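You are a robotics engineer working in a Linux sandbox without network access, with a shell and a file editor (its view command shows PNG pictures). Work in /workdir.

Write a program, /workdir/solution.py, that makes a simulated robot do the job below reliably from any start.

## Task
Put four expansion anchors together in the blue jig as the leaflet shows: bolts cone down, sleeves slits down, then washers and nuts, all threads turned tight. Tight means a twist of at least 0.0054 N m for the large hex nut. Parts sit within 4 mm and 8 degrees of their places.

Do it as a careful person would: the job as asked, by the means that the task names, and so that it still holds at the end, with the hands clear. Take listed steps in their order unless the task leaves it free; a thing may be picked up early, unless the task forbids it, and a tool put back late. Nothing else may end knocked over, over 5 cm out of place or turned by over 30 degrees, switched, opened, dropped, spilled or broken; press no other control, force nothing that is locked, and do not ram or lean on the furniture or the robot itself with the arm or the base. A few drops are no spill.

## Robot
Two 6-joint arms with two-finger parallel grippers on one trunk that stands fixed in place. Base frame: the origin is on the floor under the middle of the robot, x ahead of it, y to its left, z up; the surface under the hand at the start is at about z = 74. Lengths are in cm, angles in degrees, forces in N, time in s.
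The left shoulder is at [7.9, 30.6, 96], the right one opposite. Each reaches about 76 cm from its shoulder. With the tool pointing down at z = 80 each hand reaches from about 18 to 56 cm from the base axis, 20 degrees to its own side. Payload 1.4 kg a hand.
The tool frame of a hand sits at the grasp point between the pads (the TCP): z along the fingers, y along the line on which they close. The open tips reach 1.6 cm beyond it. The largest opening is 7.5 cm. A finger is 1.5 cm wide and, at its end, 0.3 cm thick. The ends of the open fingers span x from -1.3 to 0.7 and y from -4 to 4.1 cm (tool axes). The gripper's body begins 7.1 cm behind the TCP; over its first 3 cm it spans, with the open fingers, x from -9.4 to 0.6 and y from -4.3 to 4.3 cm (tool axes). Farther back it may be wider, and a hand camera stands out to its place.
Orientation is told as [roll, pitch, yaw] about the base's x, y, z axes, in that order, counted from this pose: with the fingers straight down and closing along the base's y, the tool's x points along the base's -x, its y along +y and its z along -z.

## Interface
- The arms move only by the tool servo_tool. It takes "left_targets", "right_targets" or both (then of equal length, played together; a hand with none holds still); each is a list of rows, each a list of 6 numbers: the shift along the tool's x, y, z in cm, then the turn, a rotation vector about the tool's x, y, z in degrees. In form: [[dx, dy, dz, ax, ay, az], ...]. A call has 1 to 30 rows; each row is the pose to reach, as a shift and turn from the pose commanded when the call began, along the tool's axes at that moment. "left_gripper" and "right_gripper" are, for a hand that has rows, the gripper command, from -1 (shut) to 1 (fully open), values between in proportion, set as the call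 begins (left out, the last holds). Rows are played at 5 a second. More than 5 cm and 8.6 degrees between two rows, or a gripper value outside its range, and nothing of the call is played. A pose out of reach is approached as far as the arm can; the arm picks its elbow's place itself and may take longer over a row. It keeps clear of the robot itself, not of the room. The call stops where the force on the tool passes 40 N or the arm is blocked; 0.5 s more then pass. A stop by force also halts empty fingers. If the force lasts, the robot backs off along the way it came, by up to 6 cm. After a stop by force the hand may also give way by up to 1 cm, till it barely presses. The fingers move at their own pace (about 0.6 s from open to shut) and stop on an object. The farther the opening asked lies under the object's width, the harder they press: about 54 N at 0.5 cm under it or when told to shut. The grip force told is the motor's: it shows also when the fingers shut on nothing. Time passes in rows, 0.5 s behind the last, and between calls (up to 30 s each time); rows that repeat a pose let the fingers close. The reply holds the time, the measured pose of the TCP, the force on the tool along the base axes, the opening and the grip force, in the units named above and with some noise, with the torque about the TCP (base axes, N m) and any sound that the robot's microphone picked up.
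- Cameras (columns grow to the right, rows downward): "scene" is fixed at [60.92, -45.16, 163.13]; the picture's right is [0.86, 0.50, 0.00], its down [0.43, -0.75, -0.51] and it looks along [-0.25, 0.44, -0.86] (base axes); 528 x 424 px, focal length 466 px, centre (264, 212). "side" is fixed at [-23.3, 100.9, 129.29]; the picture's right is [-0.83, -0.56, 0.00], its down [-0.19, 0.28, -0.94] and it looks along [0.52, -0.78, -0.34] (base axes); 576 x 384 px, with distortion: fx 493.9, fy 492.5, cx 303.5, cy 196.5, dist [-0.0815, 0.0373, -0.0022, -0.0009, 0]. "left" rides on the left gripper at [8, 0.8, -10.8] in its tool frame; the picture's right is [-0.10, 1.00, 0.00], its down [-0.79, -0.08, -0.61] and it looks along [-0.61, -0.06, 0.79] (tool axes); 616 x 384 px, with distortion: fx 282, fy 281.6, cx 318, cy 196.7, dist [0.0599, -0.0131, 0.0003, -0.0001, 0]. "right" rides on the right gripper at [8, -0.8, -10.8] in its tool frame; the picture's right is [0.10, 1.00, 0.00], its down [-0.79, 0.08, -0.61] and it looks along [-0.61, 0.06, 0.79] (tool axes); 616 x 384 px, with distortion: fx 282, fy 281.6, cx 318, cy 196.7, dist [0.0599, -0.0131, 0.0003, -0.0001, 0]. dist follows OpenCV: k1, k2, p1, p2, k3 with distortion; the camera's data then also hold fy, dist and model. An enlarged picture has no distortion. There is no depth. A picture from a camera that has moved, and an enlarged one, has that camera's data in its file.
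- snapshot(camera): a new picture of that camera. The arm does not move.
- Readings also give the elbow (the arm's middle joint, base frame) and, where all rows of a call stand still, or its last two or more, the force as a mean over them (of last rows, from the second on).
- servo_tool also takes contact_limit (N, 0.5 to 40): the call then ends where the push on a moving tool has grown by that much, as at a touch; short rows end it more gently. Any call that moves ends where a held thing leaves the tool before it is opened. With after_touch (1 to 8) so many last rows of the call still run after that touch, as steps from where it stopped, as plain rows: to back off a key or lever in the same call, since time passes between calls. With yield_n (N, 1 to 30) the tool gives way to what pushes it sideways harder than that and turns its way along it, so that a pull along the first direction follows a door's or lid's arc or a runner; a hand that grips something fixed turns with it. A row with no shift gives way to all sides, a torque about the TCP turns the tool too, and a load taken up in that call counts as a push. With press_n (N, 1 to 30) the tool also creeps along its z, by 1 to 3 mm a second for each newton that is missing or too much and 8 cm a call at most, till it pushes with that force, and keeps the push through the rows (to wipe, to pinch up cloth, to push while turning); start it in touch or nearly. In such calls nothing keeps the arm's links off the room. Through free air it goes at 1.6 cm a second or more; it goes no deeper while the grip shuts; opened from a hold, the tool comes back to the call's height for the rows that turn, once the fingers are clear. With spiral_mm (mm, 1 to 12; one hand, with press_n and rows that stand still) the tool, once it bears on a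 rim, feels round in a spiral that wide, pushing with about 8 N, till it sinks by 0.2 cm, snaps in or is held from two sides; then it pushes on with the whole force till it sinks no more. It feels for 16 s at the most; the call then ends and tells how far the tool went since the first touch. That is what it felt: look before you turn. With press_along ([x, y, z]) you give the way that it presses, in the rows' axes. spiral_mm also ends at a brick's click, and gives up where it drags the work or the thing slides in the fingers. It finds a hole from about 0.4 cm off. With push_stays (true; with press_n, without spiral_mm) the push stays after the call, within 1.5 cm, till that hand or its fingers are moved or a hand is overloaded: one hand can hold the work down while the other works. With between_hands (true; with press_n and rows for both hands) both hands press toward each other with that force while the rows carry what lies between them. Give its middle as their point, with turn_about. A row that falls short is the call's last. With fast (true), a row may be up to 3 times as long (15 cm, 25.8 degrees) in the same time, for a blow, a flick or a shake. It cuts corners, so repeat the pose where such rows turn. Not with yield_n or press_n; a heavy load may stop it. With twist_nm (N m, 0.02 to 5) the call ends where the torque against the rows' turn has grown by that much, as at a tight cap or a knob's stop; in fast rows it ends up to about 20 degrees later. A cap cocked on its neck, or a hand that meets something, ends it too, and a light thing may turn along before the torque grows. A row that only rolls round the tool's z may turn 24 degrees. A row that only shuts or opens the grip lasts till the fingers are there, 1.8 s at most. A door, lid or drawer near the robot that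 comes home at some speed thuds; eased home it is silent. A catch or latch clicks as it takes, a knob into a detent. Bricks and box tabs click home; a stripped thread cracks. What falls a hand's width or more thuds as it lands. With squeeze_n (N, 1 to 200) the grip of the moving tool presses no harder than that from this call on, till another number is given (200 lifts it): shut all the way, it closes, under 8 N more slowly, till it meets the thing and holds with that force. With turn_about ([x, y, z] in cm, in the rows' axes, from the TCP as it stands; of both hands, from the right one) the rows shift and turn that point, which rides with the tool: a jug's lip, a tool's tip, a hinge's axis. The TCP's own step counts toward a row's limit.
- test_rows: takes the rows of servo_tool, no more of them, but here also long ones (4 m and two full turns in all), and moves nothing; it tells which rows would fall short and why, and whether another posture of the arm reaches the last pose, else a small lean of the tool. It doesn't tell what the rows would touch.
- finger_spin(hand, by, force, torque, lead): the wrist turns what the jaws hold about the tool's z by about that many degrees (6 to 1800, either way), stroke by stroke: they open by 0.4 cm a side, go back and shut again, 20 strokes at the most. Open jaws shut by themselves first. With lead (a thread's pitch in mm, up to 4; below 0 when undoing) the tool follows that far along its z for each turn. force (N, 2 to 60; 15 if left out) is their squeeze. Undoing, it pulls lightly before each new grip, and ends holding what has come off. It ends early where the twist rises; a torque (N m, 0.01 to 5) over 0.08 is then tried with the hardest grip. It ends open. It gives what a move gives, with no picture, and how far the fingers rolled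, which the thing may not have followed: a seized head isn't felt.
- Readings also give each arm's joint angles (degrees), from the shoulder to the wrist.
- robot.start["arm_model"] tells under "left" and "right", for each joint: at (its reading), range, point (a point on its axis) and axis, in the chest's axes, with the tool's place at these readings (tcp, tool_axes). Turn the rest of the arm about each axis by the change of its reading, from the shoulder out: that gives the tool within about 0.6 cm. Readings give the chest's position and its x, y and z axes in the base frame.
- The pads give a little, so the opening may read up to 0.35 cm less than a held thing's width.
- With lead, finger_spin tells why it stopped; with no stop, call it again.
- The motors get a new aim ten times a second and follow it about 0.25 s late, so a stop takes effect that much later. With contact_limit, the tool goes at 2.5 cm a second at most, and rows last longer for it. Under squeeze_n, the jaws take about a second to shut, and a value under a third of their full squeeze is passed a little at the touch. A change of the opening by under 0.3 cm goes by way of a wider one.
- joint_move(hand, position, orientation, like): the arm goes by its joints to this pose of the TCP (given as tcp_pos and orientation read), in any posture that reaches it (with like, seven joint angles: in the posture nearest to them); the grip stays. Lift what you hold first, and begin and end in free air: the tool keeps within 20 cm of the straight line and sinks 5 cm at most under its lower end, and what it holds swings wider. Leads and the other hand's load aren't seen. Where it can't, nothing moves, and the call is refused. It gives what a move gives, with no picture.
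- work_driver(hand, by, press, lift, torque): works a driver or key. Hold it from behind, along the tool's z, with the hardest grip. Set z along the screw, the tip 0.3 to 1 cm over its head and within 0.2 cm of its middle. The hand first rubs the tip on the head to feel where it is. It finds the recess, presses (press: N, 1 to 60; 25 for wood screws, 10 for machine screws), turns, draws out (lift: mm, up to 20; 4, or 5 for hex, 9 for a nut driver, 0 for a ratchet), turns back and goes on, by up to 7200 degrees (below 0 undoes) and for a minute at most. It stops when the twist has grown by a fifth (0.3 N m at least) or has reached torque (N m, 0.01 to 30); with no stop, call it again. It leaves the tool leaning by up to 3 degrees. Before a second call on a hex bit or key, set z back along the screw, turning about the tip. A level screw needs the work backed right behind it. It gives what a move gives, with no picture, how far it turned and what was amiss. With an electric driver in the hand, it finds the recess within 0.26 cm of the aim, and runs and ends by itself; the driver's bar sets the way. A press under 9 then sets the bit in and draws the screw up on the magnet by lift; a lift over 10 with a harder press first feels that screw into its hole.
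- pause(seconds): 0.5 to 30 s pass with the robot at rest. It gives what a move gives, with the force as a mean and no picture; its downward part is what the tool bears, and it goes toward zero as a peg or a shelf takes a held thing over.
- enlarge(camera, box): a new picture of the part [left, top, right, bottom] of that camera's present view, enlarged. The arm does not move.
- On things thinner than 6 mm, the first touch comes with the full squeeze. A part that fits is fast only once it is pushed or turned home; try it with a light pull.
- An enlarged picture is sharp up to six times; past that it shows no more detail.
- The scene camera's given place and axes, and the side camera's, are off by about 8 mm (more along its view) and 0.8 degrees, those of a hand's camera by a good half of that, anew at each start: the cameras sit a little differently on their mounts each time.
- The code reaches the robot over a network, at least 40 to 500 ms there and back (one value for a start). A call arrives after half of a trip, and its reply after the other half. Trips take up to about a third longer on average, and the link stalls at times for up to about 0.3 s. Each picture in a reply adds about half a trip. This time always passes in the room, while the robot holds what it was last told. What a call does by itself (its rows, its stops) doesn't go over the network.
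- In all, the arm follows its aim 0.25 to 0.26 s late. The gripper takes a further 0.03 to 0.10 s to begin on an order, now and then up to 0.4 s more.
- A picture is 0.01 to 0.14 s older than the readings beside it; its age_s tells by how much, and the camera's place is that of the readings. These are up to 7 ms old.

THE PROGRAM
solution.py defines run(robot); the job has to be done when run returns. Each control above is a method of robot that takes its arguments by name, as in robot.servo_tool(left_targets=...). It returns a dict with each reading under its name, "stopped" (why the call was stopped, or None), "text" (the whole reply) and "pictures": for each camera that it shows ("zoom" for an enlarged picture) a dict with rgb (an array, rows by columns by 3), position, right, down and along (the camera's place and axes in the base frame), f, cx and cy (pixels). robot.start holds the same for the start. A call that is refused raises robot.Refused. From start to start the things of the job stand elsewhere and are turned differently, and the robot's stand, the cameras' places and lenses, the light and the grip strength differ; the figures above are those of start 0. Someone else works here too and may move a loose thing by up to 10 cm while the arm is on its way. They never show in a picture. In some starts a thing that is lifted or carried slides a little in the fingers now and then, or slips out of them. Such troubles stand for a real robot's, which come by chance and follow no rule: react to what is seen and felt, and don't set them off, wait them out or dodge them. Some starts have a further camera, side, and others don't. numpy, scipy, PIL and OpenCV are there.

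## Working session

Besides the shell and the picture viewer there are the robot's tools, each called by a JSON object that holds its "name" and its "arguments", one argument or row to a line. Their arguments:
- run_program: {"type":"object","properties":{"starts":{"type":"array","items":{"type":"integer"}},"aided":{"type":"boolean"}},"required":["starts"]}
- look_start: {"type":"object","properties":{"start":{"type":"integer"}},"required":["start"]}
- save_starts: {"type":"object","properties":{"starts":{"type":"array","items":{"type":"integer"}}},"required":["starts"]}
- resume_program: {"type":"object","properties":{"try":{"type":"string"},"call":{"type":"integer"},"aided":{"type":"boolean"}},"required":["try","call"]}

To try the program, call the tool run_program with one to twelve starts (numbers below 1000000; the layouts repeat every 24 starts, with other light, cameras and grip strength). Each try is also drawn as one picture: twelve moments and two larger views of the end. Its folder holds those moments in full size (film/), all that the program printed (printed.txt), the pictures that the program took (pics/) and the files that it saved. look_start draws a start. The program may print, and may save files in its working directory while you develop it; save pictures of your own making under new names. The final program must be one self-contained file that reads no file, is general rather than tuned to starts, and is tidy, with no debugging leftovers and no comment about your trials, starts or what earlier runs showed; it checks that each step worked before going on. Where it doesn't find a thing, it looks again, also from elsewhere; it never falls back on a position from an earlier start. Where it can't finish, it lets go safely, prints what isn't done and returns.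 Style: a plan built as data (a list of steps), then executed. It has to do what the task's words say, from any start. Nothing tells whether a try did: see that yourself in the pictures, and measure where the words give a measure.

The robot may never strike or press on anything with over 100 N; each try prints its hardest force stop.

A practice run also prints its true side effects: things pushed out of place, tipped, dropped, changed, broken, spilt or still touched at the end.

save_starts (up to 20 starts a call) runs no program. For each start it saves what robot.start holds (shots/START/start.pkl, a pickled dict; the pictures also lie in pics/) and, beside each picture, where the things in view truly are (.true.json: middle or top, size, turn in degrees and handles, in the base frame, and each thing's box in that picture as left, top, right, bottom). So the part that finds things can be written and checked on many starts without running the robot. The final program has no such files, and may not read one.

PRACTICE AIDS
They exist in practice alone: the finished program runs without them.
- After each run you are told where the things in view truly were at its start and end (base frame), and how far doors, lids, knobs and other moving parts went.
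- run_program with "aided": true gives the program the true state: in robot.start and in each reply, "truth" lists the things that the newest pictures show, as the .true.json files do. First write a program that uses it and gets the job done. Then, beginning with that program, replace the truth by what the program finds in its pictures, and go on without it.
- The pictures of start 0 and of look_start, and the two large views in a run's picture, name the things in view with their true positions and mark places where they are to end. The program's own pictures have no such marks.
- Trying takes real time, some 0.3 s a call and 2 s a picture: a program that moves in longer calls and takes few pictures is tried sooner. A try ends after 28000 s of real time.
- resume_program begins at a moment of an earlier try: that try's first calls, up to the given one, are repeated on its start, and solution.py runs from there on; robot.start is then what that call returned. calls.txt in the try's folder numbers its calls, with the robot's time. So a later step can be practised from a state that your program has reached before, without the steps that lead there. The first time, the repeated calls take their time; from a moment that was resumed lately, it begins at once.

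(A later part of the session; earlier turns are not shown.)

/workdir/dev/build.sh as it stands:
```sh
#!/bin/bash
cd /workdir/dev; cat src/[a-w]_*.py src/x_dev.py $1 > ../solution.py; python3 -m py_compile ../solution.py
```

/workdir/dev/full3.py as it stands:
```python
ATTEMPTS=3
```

```bash
cd /workdir && cat dev/src/i_*.py
```

```text
# ------------------------------------------------------------------- fitting

BOLT_END = above(BOLT, 8.5)
# Sideways offsets (cm) of one try after another at getting a part onto its place.
TRIES = [(0, 0), (0, 0), (0.15, 0), (-0.15, 0), (0, 0.15), (0, -0.15)]
JIG_LIFT = 4.5      # the soft arm, told to rise by this much, bears most of the jig's weight


class Fitter(Scout):
    """Does the steps of the plan."""

    def __init__(self, robot):
        super().__init__(robot)
        self.home = None            # where the jig stood
        self.failures = 0           # of the step at hand

    def fitter_of(self, kind):
        return self.left if kind == "bolt" else self.right

    # -- taking a part

    def choose(self, arms, part, hole):
        """A grasp of a part; if it costs little more, one that can go straight to the hole."""
        choices = grasps(self.bench, arms, part)
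        if not choices:
            raise Trouble(f"no hand can take the {part.kind} at {np.round(part.middle[:2])}")
        for grasp in choices[:8] if hole is not None else []:
            if grasp.cost < choices[0].cost + 1.0 and placing(
                    self.bench, grasp.arm, part.kind, inv(grasp.pose) @ part.pose, hole) is not None:
                return grasp
        return choices[0]

    def pick(self, part, hole=None):
        """Takes up a part, and returns the arm that holds it."""
        bench, kind = self.bench, KINDS[part.kind]
        grasp = self.choose(self.arms, part, hole)
        for last in (False, False, True):
            arm, before, held = grasp.arm, grasp.pose, inv(grasp.pose) @ part.pose
            self.travel(arm, shifted(grasp.pose, Z * (grasp.clear + 4)), grasp.gap)
            self.find_part(arm, part)
            far, turn = apart(before, part.pose @ inv(held))
            grasp = self.choose([arm] if far < 2.5 else self.arms, part, hole)
            far, turn = apart(before, grasp.pose)
            if grasp.arm is arm and far < 2.5 and (turn < 12 or last):
                break
        else:
            raise Trouble(f"the {part.kind} did not keep its place")
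        low = shifted(grasp.pose, Z * (grasp.clear + 0.9))
        arm.line(low, 1.5, gap=grasp.gap)
        arm.settle(low, within=0.12, tries=2)
        held = inv(grasp.pose) @ part.pose
        before = part.middle
        if not self.examine(arm, part, 0.7, 6):
            raise Trouble(f"the {part.kind} was gone when the hand came near")
        pose = shifted(grasp.pose, part.middle - before)
        arm.line(shifted(pose, Z * 0.5), 0.8)
        arm.settle(shifted(pose, Z * 0.5), within=0.12, tries=2)
        arm.line(pose, 0.5)
        arm.settle(pose, within=0.12, tries=1)
        if part.kind == "nut":
            held = held @ flat(0, 0, wrap(bearing(-pose[:3, 0]) - NUT_HOLD - yaw_of(grasp.pose @ held), 60), 0)
        held = shifted(held, (inv(arm.tool) @ pose)[:3, 3] * (1, 0, 1))
        arm.grip(0, squeeze_n=kind.squeeze)
        if not -0.35 < arm.gap - kind.width < 0.1:
            gap, part.tried = arm.gap, (*part.tried, pose)
            arm.grip(grasp.gap, squeeze_n=200)
            arm.line(low, 1.0)
            raise Trouble(f"the fingers shut to {gap:.2f} cm on the {part.kind}")
        bench.loose.remove(part)
        arm.load = Part(part.kind, held)
        arm.line(shifted(pose, Z * 3), 0.8, rest=0)
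        self.check_load(arm)
        return arm

    def find_part(self, arm, part):
        """Makes sure of a part's place from above it."""
        bench, before = self.bench, part.middle
        tray = bench.tray_at(before, 3.0)
        if self.examine(arm, part, 1.6, 9 if part.lying else 30):
            pose = part.pose
            if part.stowed:
                bench.move(tray, shifted(tray.pose, part.middle - before))
            elif tray:
                fit = self.see(arm, arm.look(), tray)
                bench.move(tray, fit.pose if fit else tray.pose)
            part.pose = pose
            return
        if tray:
            pose = tray.pose
            self.find_again(arm, tray)
            if apart(pose, tray.pose)[0] > 1.5 or apart(pose, tray.pose)[1] > 5:
                raise Trouble(f"the {tray.kind} has been moved")
        bench.loose.remove(part)
        self.lose(part.kind, before, "is no longer where it was")

    def feel(self, arm, view):
        """Measures how the part lies in the fingers."""
        shape, T = KINDS[arm.load.kind].shape, view.tool @ arm.load.pose
        x, y, z = view.tool[:3, :3].T
        pads, best = apply(view.tool, (-0.3, 0, 1.0)), None
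        for reach, angles in ((0.25, (0,)), (1.2, range(-30, 31, 3))):
            start = search(view, shape, [turned(T, pads, y * angle) for angle in angles], max(0.05, reach / 15),
                           reach * x, reach * z)[1]
            guess = T if best is None else start
            fit = Fit(view, shape, guess, doubt(guess, pads, (2.5 * y, 0.7 * x, 0.7 * z), (0.2 * x, 0.2 * z, 0.04 * y)),
                      start=start)
            if best is None or fit.score > best.score + 0.05:
                best = fit
            if best.score > 0.8:
                break
        if best.score < 0.5:
            raise Trouble(f"the {arm.load.kind} does not show in the fingers")
        arm.load.pose = inv(view.tool) @ best.pose

    def release(self, arm):
        """Opens the fingers and raises them clear of the part."""
        top, kind = apply(arm.tool, arm.load.hull)[:, 2].max(), KINDS[arm.load.kind]
        arm.load = None
        arm.grip(kind.width + 1.4, squeeze_n=200)
        arm.line(shifted(arm.tool, Z * (top + 2.5 - apply(arm.tool, PAD)[:, 2].min())), 1.2)

    # -- moving a part to a handier place

    def set_down(self, arm, keep_out=()):
        """Puts the held part on a free spot of the table, handy for the arm that fits such parts."""
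        bench, part = self.bench, arm.load
        kind, fitter = KINDS[part.kind], self.fitter_of(part.kind)
        lying = part.kind == "bolt" or (part.kind == "sleeve" and part.pose[2, 2] > -0.3)
        spots = table_cells(1.5).reshape(-1, 3)
        spots = spots[(spots[:, 0] > max(bench.front + 5, 24)) & (abs(spots[:, 1]) < 36)]
        areas = [block(tray.pose, 0, 0, *TRAY_HALF[tray.kind], 1) for tray in bench.trays]
        space = beside(spots, np.vstack([bench.blocks(floors=False), *areas, *keep_out])).min(1)
        space -= kind.length / 2 if lying else kind.radius
        costs = (0.5 * np.maximum(4.5 - space, 0) ** 2 + 0.02 * np.linalg.norm(spots - arm.place, axis=1)
                 + 0.15 * np.maximum(np.linalg.norm((spots - fitter.base)[:, :2], axis=1) - 42, 0)
                 + 0.3 * np.maximum(abs(np.linalg.norm((spots - arm.base)[:, :2], axis=1) - 38) - 9, 0))
        blocks, balls = bench.blocks(), hand_balls(kind.width + 1.4)

        def resting(spot, yaw):
            return rolled_pose(part.kind, spot, yaw) if lying else flat(*spot[:2], yaw)

        def choices():
            for spot in spots[np.argsort(costs)[:400:3]]:
                facing = bearing(spot - (fitter if lying else arm).base)
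                for turn in (0, 30, -30, 60, -60, 90, -90):
                    if lying:
                        yield resting(spot, facing + turn + 180)
                    else:
                        yield resting(spot, facing + turn - bearing(-inv(part.pose)[:3, 0]))

        def lowest(T):
            return apply(T, np.vstack([part.hull, PAD]))[:, 2].min()

        for goal in choices():
            T = goal @ inv(part.pose)
            T = shifted(T, Z * (TABLE - lowest(T)))
            if room(T, balls, blocks) > 0.2 and arm.ease(T) > 3 and arm.ease(shifted(T, Z * 4)) > 0:
                break
        else:
            raise Trouble(f"there is no free spot for the {part.kind}")
        self.travel(arm, shifted(T, Z * 3))
        self.feel(arm, arm.look(apply(arm.tool, part.hull), 0.8))
        T = frame(T[:3, :3], goal[:3, 3] - T[:3, :3] @ part.pose[:3, 3]) if lying else self.upright(T, part, goal[:3, 3])
        T = shifted(T, Z * (TABLE - lowest(T)))
        arm.line(shifted(T, Z * 0.8), 1.0)
        arm.line(shifted(T, -Z * 0.25), 0.4)
        arm.relax()
        self.check_load(arm)
        laid = Part(part.kind, arm.tool @ part.pose)
        laid.pose = resting(laid.middle, bearing(laid.pose[:3, 2 if lying else 0]))
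        self.release(arm)
        if not self.examine(arm, laid, 1.6, 9 if lying else 30):
            self.lose(laid.kind, laid.middle, "did not stay where it was put down")
        bench.loose.append(laid)

    @staticmethod
    def upright(T, part, at):
        """The tool pose nearest to T that stands a held part upright at a point."""
        pose = T @ part.pose
        axis = pose[:3, 2]
        tilt = unit(np.cross(axis, Z) + 1e-9) * math.degrees(math.acos(min(axis[2], 1.0)))
        return shifted(turned(T, pose[:3, 3], tilt), at - pose[:3, 3])

    # -- putting a part in its place

    def bolt_end(self, view, jig, hole):
        """The middle of the upper end of the bolt in a hole, or None."""
        T = jig @ frame(p=(HOLES[hole], 0, KINDS["bolt"].seat))
        start = search(view, BOLT_END, [T], 0.04, 0.9 * X, 0.9 * Y)[1]
        fit = Fit(view, BOLT_END, start, [0.1, 0.1, 0, 0.3, 0.3, 0.03])
        return apply(fit.pose, Z * KINDS["bolt"].length) if fit.score > GOOD and fit.count > 14 else None

    def hover(self, arm, pose):
        """From the pose at the mouth, the one above it from which the camera sees the bolt's end."""
        part = arm.load
        kind, sight = KINDS[part.kind], apply(pose, part.pose[:3, 3] - arm.mount[:3, 3]) - pose[:3, 3]
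        if part.kind == "bolt":
            aside = np.zeros(3)
        elif pose[2, 0] > 0.35:
            aside = 3.3 * pose[:3, 1]
        else:
            slope = norm(sight[:2]) / (kind.hover - sight[2])
            aside = unit(sight * (1, 1, 0)) * max(0.0, kind.radius + 0.75 - kind.hover * slope)
        return shifted(pose, Z * kind.hover + aside)

    def aim(self, arm, hole):
        """Lines the held part up over its place. Returns the tool pose at the mouth, and the jig's pose."""
        part = arm.load
        for _ in range(3):
            pose = placing(self.bench, arm, part.kind, part.pose, hole)
            if pose is None:
                raise Trouble(f"the {arm.side} hand cannot bring the {part.kind} upright to its place")
            self.travel(arm, self.hover(arm, pose))
            jig = self.see_jig(arm)
            for _ in range(2):
                mouth, hull = apply(jig, (HOLES[hole], 0, mouth_height(part.kind))), apply(arm.tool, part.hull)
                view = arm.look(hull if part.kind == "bolt" else np.vstack([hull, mouth + drum(0.9, 0, 0)]), 0.5)
                self.feel(arm, view)
                end = mouth if part.kind == "bolt" else self.bolt_end(
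                    view.without([apply(view.tool, part.hull)], 0.05), jig, hole)
                pose = self.upright(view.tool, part, mouth if end is None else end)
                far, turn = apart(view.tool, self.hover(arm, pose))
                if turn > 8:
                    break
                if end is not None and far < 0.8 and turn < 2.5:
                    return pose, jig
                arm.line(shifted(self.hover(arm, pose), Z * 0.5 * (end is None)), 1.0)
        raise Trouble(f"the {part.kind} could not be lined up with its place")

    def lower(self, arm, pose, depth):
        """Goes down from the mouth by a depth. Returns how far the hand followed."""
        arm.line(shifted(pose, -Z * depth), 0.4)
        self.check_load(arm)
        return pose[2, 3] - arm.place[2]

    def slide_on(self, arm, pose, axis):
        """Takes a bolt, sleeve or washer down from its mouth to its seat, which lies on `axis`."""
        name = arm.load.kind
        depth = mouth_height(name) - KINDS[name].seat
        if self.lower(arm, pose, 1.45) < 0.65:
            return False
        if name == "washer":
            return True
        pose = shifted(pose, (axis - apply(pose, arm.load.place)) * (1, 1, 0))
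        if name == "sleeve":
            arm.line(shifted(pose, -Z * (BOLT_TIP - 0.5)), 1.0, rest=0)
        for radius in (0.15, 0.3, 0.45):
            if self.lower(arm, pose, depth) > depth - 0.7:
                return True
            arm.play([shifted(pose, radius * level(angle) - Z * (depth - 0.5)) for angle in range(0, 400, 40)])
        return self.lower(arm, pose, depth) > depth - 0.7

    def start_thread(self, arm, pose):
        """Presses the nut on the bolt and gives it a first turn. A light pull tells whether it has taken."""
        end = apply(pose, arm.load.place)
        self.lower(arm, pose, 0.8)
        poses = [turned(pose, end, -Z * angle) for angle in range(8, FIRST_TURN + 1, 8)]
        arm.play([shifted(T, -Z * 0.8) for T in poses + poses[-1:]])
        pose = poses[-1]
        arm.line(shifted(pose, Z * 1.7), 0.35)
        self.check_load(arm)
        nut, drop = apply(arm.tool, arm.load.place), BOLT_TIP - KINDS["washer"].seat
        view = arm.look(np.vstack([end + drum(1.2, -drop, 0), nut + drum(1.1, 0, 1)]), 0.3)
        view = view.without([apply(view.tool, arm.load.hull), nut + drum(0.6, -2.5, 0)], 0.05)
        stays, follows = (search(view, WASHER, [flat(*nut[:2], 0, z - drop)], 0.04, 0.2 * X, 0.2 * Y)[0]
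                          for z in (end[2], nut[2]))
        if follows > stays:
            self.lower(arm, pose, 0.2)
        return follows > stays

    def put(self, arm, hole):
        """Puts the held part in its place and looks whether it sits there."""
        kind = arm.load.kind
        for offset in TRIES:
            pose, jig = self.aim(arm, hole)
            pose = shifted(pose, (*offset, 0))
            arm.line(shifted(pose, Z * 0.4), 0.8)
            arm.settle(shifted(pose, Z * 0.4), arm.load.place, within=0.06)
            if (self.start_thread(arm, pose) if kind == "nut"
                    else self.slide_on(arm, pose, apply(jig, (HOLES[hole], 0, 0)))):
                break
            arm.line(shifted(frame(arm.tool[:3, :3], pose[:3, 3]) if kind != "nut" else arm.tool, Z * 1.5), 0.8)
        else:
            raise Trouble(f"the {kind} did not go onto its place")
        self.release(arm)
        if kind != "nut" and not self.seated(arm, kind, hole, jig):
            self.lose(kind, self.bench.hole(hole), "does not sit in its place")
        self.bench.fitted[hole].append(kind)

    def seated(self, arm, kind, hole, jig):
        """Whether a bolt, sleeve or washer shows at its seat."""
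        view = arm.look(apply(jig, (HOLES[hole], 0, BOLT_TIP)) + drum(1.2, -2, 0), 0.7)
        end = self.bolt_end(view, jig, hole)
        if end is None or kind == "bolt":
            return end is not None
        shape = above(KINDS[kind].shape, KINDS[kind].length - 1.0)
        view = view.without([end + drum(0.58, -1.1, 0)], 0.03)
        start = search(view, shape, [flat(*end[:2], 0, end[2] - BOLT_TIP + KINDS[kind].seat)], 0.04, 0.2 * X, 0.2 * Y)[1]
        return Fit(view, shape, start, [0.3, 0.3, 0, 0.08, 0.08, 0.05]).score > 0.5

    def fit(self, kind, hole):
        """Fits one part: takes it, by way of a handier spot if need be, and puts it in its place."""
        bench = self.bench
        for turn in range(6):
            arm = next((arm for arm in self.arms if arm.load), None)
            if arm:
                if (turn == 0 and self.failures % 3 == 2) or placing(bench, arm, kind, arm.load.pose, hole) is None:
                    self.set_down(arm)
                    continue
                return self.put(arm, hole)
            if not bench.parts(kind):
                self.hunt(kind, bench.hole(hole), (50, -50, 0)[self.failures % 3])
            if not bench.parts(kind):
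                raise Trouble(f"no {kind} was found")
            self.pick(min(bench.parts(kind), key=lambda part: part.middle[1]), hole)
        raise Trouble(f"the {kind} did not come to its place")

    # -- running a nut down

    def read_nut(self, arm, hole, height):
        """The pose of the nut on an anchor, expected at a height, and the depth of the bolt's end in it."""
        at = self.bench.hole(hole, height)
        view = arm.look(at + drum(1.1, 0, 1), 0.9)
        start = search(view, nut_shape, [flat(*at[:2], yaw, at[2]) for yaw in range(0, 60, 6)], 0.05, 0.8 * X, 0.8 * Y)[1]
        fit = Fit(view, nut_shape, start, [1, 1, 5, 0.3, 0.3, 0.1])
        if fit.score < GOOD:
            raise Trouble("the nut does not show on its anchor")
        return fit.pose, tip_depth(view, fit.pose)

    def tighten(self, hole):
        """Runs a nut down until the twist rises and the bolt's end is level with it, then turns it hard."""
        bench, seat = self.bench, KINDS["nut"].seat
        held = frame(attitude(0).T, (0, 0, TIP + 0.4))
        choices = [(arm, placing(bench, arm, "nut", held, hole)) for arm in (self.right, self.left)]
        arm, pose = next(((arm, pose) for arm, pose in choices if pose is not None), (None, None))
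        if arm is None:
            raise Trouble("no hand reaches the nut")
        heading, height, stiff = bearing(-pose[:3, 0]), BOLT_TIP - 0.06, False
        self.travel(arm, shifted(pose, Z * 2.5), 3.4)
        self.see_jig(arm)
        for _ in range(10):
            nut, depth = self.read_nut(arm, hole, height)
            R = attitude(heading + wrap(yaw_of(nut) + NUT_HOLD - heading, 60))
            pose = frame(R, nut[:3, 3] + Z * (0.4 + TIP))
            arm.line(shifted(pose, Z * 1.2), 1.0, rest=0, gap=3.4)
            arm.line(pose, 0.6)
            arm.settle(pose, within=0.1, tries=2)
            if stiff and depth < 0.17:
                break
            arm.take(self.robot.finger_spin(hand=arm.side, by=600, lead=10 * PITCH, torque=0.03))
            arm.resume()
            stiff = "twist" in arm.text
            height = seat if stiff else max(seat, height - PITCH * 600 / 360)
            arm.line(shifted(arm.tool, Z * 2), 1.0, gap=3.4)
        else:
            raise Trouble("the nut did not come down")
        arm.grip(0, squeeze_n=200)
        poses = [turned(shifted(pose, -Z * 1.5), nut[:3, 3], -Z * angle) for angle in range(0, 91, 6)]
        arm.line(poses[0], 0.5)
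        arm.play(poses + poses[-1:])
        arm.line(shifted(poses[-1], Z * 1.5), 0.5)
        arm.grip(3.4)
        arm.line(shifted(poses[-1], Z * 4), 1.0)
        if self.read_nut(arm, hole, seat)[1] > 0.17:
            raise Trouble("the nut is not down")

    # -- sliding the jig

    def drag(self, arm, grip, way):
        """Takes most of the held jig's weight off the table and draws it along a way."""
        height, push = (arm.tool @ inv(grip))[2, 3], np.zeros(3)
        arm.line(shifted(arm.tool, Z * JIG_LIFT), 1.0)
        for k, states in enumerate(np.array_split(way, 5) + [way[-1:]] * 3):
            arm.play([flat(*(state + push), height + JIG_LIFT) @ grip for state in np.repeat(states, 2, 0)])
            now = arm.tool @ inv(grip)
            miss = np.r_[states[-1, :2] - now[:2, 3], wrap(states[-1, 2] - yaw_of(now))]
            if k > 3 and norm(miss * (1, 1, 0.2)) < 0.8:
                break
            push = np.clip(push + 0.6 * miss, (-3, -3, -12), (3, 3, 12))
        self.displace(self.bench.jig, now)
        arm.line(flat(*now[:2, 3], yaw_of(now), height) @ grip, 0.8, rest=2)

    def slide(self, goals):
        """Slides the jig to one of some goals, after clearing its way."""
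        bench, arm = self.bench, self.left
        for _ in range(6):
            for way, parts in jig_routes(bench, arm, goals(bench.jig.pose)):
                grip = jig_grip(bench, arm, way)
                if grip is not None:
                    break
            else:
                raise Trouble("there is no way for the jig")
            if not parts:
                break
            lane = [block(flat(*state), 0, 0, JIG_LENGTH / 2, JIG_WIDTH / 2, 0) for state in way]
            self.set_down(self.pick(parts[0]), lane)
        self.travel(arm, shifted(bench.jig.pose @ grip, Z * 9), FULL_GAP)
        jig = self.see_jig(arm)
        pose = flat(*jig[:2, 3], yaw_of(jig), jig[2, 3]) @ grip
        arm.line(shifted(pose, Z * 3), 1.5, rest=0)
        arm.line(pose, 0.8)
        arm.settle(pose, within=0.12, tries=3)
        arm.grip(0, squeeze_n=200)
        if abs(arm.gap - JIG_WIDTH) < 0.4:
            self.drag(arm, grip, way)
        arm.grip(FULL_GAP)
        arm.line(shifted(arm.tool, Z * 9), 1.5)
        self.see_jig(arm)
        if norm((bench.jig.place - flat(*way[-1])[:3, 3])[:2]) > 2.2 or abs(wrap(yaw_of(bench.jig.pose) - way[-1, 2])) > 10:
            raise Trouble("the jig did not come along")

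    def fetch_jig(self):
        """Brings the jig before the robot, where both hands reach all its holes."""
        bench = self.bench

        def goals(jig):
            turns = [wrap(90 - yaw_of(jig), 180) + more for more in (-180, 0, 180)]
            return [(0.08 * abs(x - 29) + 0.1 * abs(y + 3), x, y, turn)
                    for x in range(25, 36) for y in (-7, -5, -3, -1) for turn in turns if abs(turn) < 170]

        x, y = bench.jig.place[:2]
        if self.home is None:
            self.home = bench.jig.pose
        if not (25 < x < 35 and -8 < y < 0 and abs(wrap(yaw_of(bench.jig.pose) - 90, 180)) < 12):
            self.slide(goals)
        if yaw_of(bench.jig.pose) < 0:
            self.displace(bench.jig, bench.jig.pose @ flat(0, 0, 180, 0))
            self.home = self.home @ flat(0, 0, 180, 0)
        for arm, count, fixed in ((self.left, 2, None), (self.right, 3, bench.jig)):
            self.circle(arm, bench.jig, count, rough=False)
            self.calibrate(arm, fixed)

    def return_jig(self):
        """Slides the jig back to where it stood."""
        def goals(jig):
            turn = wrap(yaw_of(self.home) - yaw_of(jig))
            return [(0.3 * math.hypot(dx, dy) + 0.05 * abs(more), self.home[0, 3] + dx, self.home[1, 3] + dy, turn + more)
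                    for dx, dy, more in itertools.product((-1.5, 0, 1.5), (-1.5, 0, 1.5), (-8, 0, 8))]

        far, turn = apart(self.bench.jig.pose, self.home)
        if far > 3 or turn > 15:
            self.slide(goals)

    def inspect(self):
        """Looks whether all four anchors stand in the jig with their nuts down."""
        for hole in range(len(HOLES)):
            at = self.bench.hole(hole, BOLT_TIP)
            if not self.face(self.left, at, 20):
                raise Trouble("an anchor is out of sight")
            if self.read_nut(self.left, hole, KINDS["nut"].seat)[1] > 0.2:
                raise Trouble("a nut is not down")

    # -- after trouble

    def recover(self):
        """Frees the fingers of whatever they hold but should not, and looks for what was lost."""
        for arm in self.arms:
            if not arm.load and not arm.resting and arm.gap > 0.7:
                arm.grip(min(arm.gap + 1.0, FULL_GAP), squeeze_n=200)
        if self.lost:
            lost, self.lost = self.lost, None
            self.hunt(*lost)

    def withdraw(self):
        """Lays down what is held and takes the hands away."""
        for arm in self.arms:
            if arm.load:
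                self.set_down(arm)
        for arm in self.arms:
            self.rest(arm)
```

```bash
cd /workdir && bash dev/build.sh full3.py && nproc && free -g
```

```text
2
               total        used        free      shared  buff/cache   available
Mem:               3           0           3           0           0           3
Swap:              0           0           0
```

{"name": "run_program", "arguments": {
  "starts": [1,2],
  "aided": true
}}

```text
start 1: the program ran to its end; ended at 625 s after 353 calls; force stops 0; side effects: m12 washer is still touched; picture: runs/020_start1/film.png
truly, at the start (base frame, cm): blue anchor jig middle [36.3, 37.2, 75.7], turned 177.0 degrees; large cone bolt middle [39.8, 54.5, 76.0], turned 3.0 degrees; long slit sleeve middle [51.0, 4.4, 77.7], turned -88.0 degrees; large washer middle [45.0, 4.2, 75.4], turned -88.0 degrees; large cone bolt middle [44.3, 54.8, 76.0], turned -176.0 degrees; long slit sleeve middle [51.2, -0.2, 77.7], turned -68.0 degrees; large washer middle [45.2, -0.4, 75.4], turned -88.0 degrees; large cone bolt middle [48.6, 55.0, 76.0], turned 3.0 degrees; long slit sleeve middle [51.3, -4.8, 77.7], turned -48.0 degrees; large washer middle [45.3, -5.0, 75.4], turned -88.0 degrees; large cone bolt middle [52.9, 55.3, 76.0], turned 3.0 degrees; long slit sleeve middle [51.4, -9.4, 77.7], turned -28.0 degrees; large washer middle [45.4, -9.6, 75.4], turned -88.0 degrees; large hex nut middle [38.3, 26.6, 74.5], turned -14.0 degrees; large hex nut middle [36.0, 15.3, 74.5], turned 28.0 degrees; large hex nut middle [37.8, -18.8, 74.5], turned 173.0 degrees
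truly, at the end (base frame, cm): blue anchor jig middle [29.3, -2.1, 75.7], turned 92.0 degrees; large cone bolt middle [29.5, -12.0, 79.3], turned -125.0 degrees; long slit sleeve middle [29.0, 7.8, 79.3], turned -164.0 degrees; large washer middle [44.9, 4.2, 75.4], turned -88.0 degrees; large cone bolt middle [29.4, -5.3, 79.3], turned -148.0 degrees; long slit sleeve middle [29.2, 1.1, 79.3], turned -70.0 degrees; large washer middle [45.0, -0.4, 75.4], turned -88.0 degrees; large cone bolt middle [29.2, 1.1, 79.3], turned -124.0 degrees; long slit sleeve middle [29.4, -5.4, 79.3], turned -49.0 degrees; large washer middle [45.2, -4.9, 75.4], turned -88.0 degrees; large cone bolt middle [29.0, 7.7, 79.3], turned -109.0 degrees; long slit sleeve middle [29.5, -12.1, 79.3], turned 1.0 degrees; large washer middle [44.3, -18.9, 78.1], turned -143.0 degrees; large hex nut middle [42.0, 13.3, 74.5], turned -55.0 degrees; large hex nut middle [36.0, 15.3, 74.5], turned 28.0 degrees; large hex nut middle [37.8, -18.8, 74.5], turned 173.0 degrees
fit washer 0: the washer does not show in the fingers
fit washer 0: the washer does not show in the fingers
fit washer 0: the washer does not show in the fingers
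withdraw: the washer does not show in the fingers
withdraw: the washer does not show in the fingers
withdraw: the washer does not show in the fingers
Not done: fit washer 0, fit washer 1, fit washer 2, fit washer 3, fit nut 0, tighten 0, fit nut 1, tighten 1, fit nut 2, tighten 2, fit nut 3, tighten 3, return jig, inspect
calls 353 sim 625 real 889 cpu 101

start 2: the program ran to its end; ended at 2461 s after 861 calls; force stops 0; side effects: none; picture: runs/020_start2/film.png
truly, at the start (base frame, cm): blue anchor jig middle [42.1, 12.0, 75.7], turned 94.0 degrees; large cone bolt middle [34.8, 43.5, 76.0], turned -1.0 degrees; long slit sleeve middle [46.8, -6.1, 77.7], turned -90.0 degrees; large washer middle [40.8, -6.1, 75.4], turned -90.0 degrees; large cone bolt middle [39.3, 43.4, 76.0], turned 179.0 degrees; long slit sleeve middle [46.8, -10.7, 77.7], turned -70.0 degrees; large washer middle [40.8, -10.7, 75.4], turned -90.0 degrees; large cone bolt middle [43.6, 43.3, 76.0], turned -1.0 degrees; long slit sleeve middle [46.8, -15.3, 77.7], turned -50.0 degrees; large washer middle [40.8, -15.3, 75.4], turned -90.0 degrees; large cone bolt middle [48.0, 43.2, 76.0], turned -1.0 degrees; long slit sleeve middle [46.8, -19.9, 77.7], turned -30.0 degrees; large washer middle [40.8, -19.9, 75.4], turned -90.0 degrees; large hex nut middle [30.7, 2.1, 74.5], turned -22.0 degrees; large hex nut middle [52.1, -14.9, 74.5], turned 168.0 degrees; large hex nut middle [29.5, -8.1, 74.5], turned -94.0 degrees
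truly, at the end (base frame, cm): blue anchor jig middle [26.7, -1.5, 75.7], turned 91.0 degrees; large cone bolt middle [26.5, 8.4, 79.3], turned -173.0 degrees; long slit sleeve middle [26.5, 8.4, 79.2], turned -51.0 degrees; large washer middle [26.6, 8.4, 82.7], turned -69.0 degrees; large cone bolt middle [26.7, 1.8, 79.3], turned 112.0 degrees; long slit sleeve middle [26.6, 1.8, 79.3], turned -77.0 degrees; large washer middle [26.7, 1.7, 82.7], turned 30.0 degrees; large cone bolt middle [26.8, -4.8, 79.3], turned 77.0 degrees; long slit sleeve middle [26.8, -4.7, 79.3], turned -173.0 degrees; large washer middle [26.8, -4.7, 82.7], turned 115.0 degrees; large cone bolt middle [26.8, -11.4, 79.3], turned -103.0 degrees; long slit sleeve middle [26.8, -11.4, 79.3], turned 114.0 degrees; large washer middle [26.8, -11.4, 82.7], turned -67.0 degrees; large hex nut middle [26.7, 1.8, 83.4], turned 117.0 degrees; large hex nut middle [26.8, -4.8, 83.4], turned 168.0 degrees; large hex nut middle [26.8, -11.4, 83.4], turned 79.0 degrees
fit washer 3: the washer does not sit in its place
tighten 1: the nut does not show on its anchor
tighten 1: the nut does not show on its anchor
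fit nut 2: the nut is no longer where it was
tighten 2: the nut does not show on its anchor
tighten 3: the nut does not show on its anchor
tighten 3: the nut did not come down
tighten 3: the nut does not show on its anchor
Not done: tighten 3, return jig, inspect
calls 861 sim 2461 real 4535 cpu 209
```

```bash
cd /workdir && grep "=====" runs/020_start2/log.txt | sed -E 's/ +/ /g'; grep "=====" runs/020_start1/log.txt | sed -E 's/ +/ /g'
```

```text
 0 0s ===== step 0 ('survey',) real 0 cpu 1
 54 124s ===== step 1 ('fetch_jig',) real 161 cpu 31
 139 297s ===== step 2 ('fit', 'bolt', 0) real 389 cpu 62
 164 345s ===== step 3 ('fit', 'bolt', 1) real 455 cpu 67
 187 384s ===== step 4 ('fit', 'bolt', 2) real 507 cpu 71
 209 420s ===== step 5 ('fit', 'bolt', 3) real 551 cpu 75
 230 454s ===== step 6 ('fit', 'sleeve', 0) real 602 cpu 78
 251 493s ===== step 7 ('fit', 'sleeve', 1) real 658 cpu 83
 323 594s ===== step 8 ('fit', 'sleeve', 2) real 846 cpu 94
 346 633s ===== step 9 ('fit', 'sleeve', 3) real 909 cpu 99
 396 706s ===== step 10 ('fit', 'washer', 0) real 1023 cpu 107
 418 740s ===== step 11 ('fit', 'washer', 1) real 1081 cpu 114
 440 775s ===== step 12 ('fit', 'washer', 2) real 1137 cpu 121
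 459 807s ===== step 13 ('fit', 'washer', 3) real 1183 cpu 127
 510 893s ===== step 14 ('fit', 'nut', 0) real 1319 cpu 143
 532 935s ===== step 15 ('tighten', 0) real 1388 cpu 149
 569 1206s ===== step 16 ('fit', 'nut', 1) real 2012 cpu 153
 597 1262s ===== step 17 ('tighten', 1) real 2128 cpu 166
 663 1621s ===== step 18 ('fit', 'nut', 2) real 2777 cpu 174
 696 1695s ===== step 19 ('tighten', 2) real 2894 cpu 184
 748 2016s ===== step 20 ('fit', 'nut', 3) real 3663 cpu 191
 772 2064s ===== step 21 ('tighten', 3) real 3762 cpu 197
 859 2451s ===== step 99 ('withdraw',) real 4528 cpu 208
 0 0s ===== step 0 ('survey',) real 0 cpu 1
 79 170s ===== step 1 ('fetch_jig',) real 226 cpu 37
 127 268s ===== step 2 ('fit', 'bolt', 0) real 362 cpu 56
 151 313s ===== step 3 ('fit', 'bolt', 1) real 419 cpu 60
 176 353s ===== step 4 ('fit', 'bolt', 2) real 475 cpu 63
 201 391s ===== step 5 ('fit', 'bolt', 3) real 522 cpu 67
 224 426s ===== step 6 ('fit', 'sleeve', 0) real 569 cpu 71
 245 462s ===== step 7 ('fit', 'sleeve', 1) real 621 cpu 76
 265 492s ===== step 8 ('fit', 'sleeve', 2) real 667 cpu 80
 295 532s ===== step 9 ('fit', 'sleeve', 3) real 741 cpu 85
 318 570s ===== step 10 ('fit', 'washer', 0) real 794 cpu 89
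 347 617s ===== step 99 ('withdraw',) real 876 cpu 100
```

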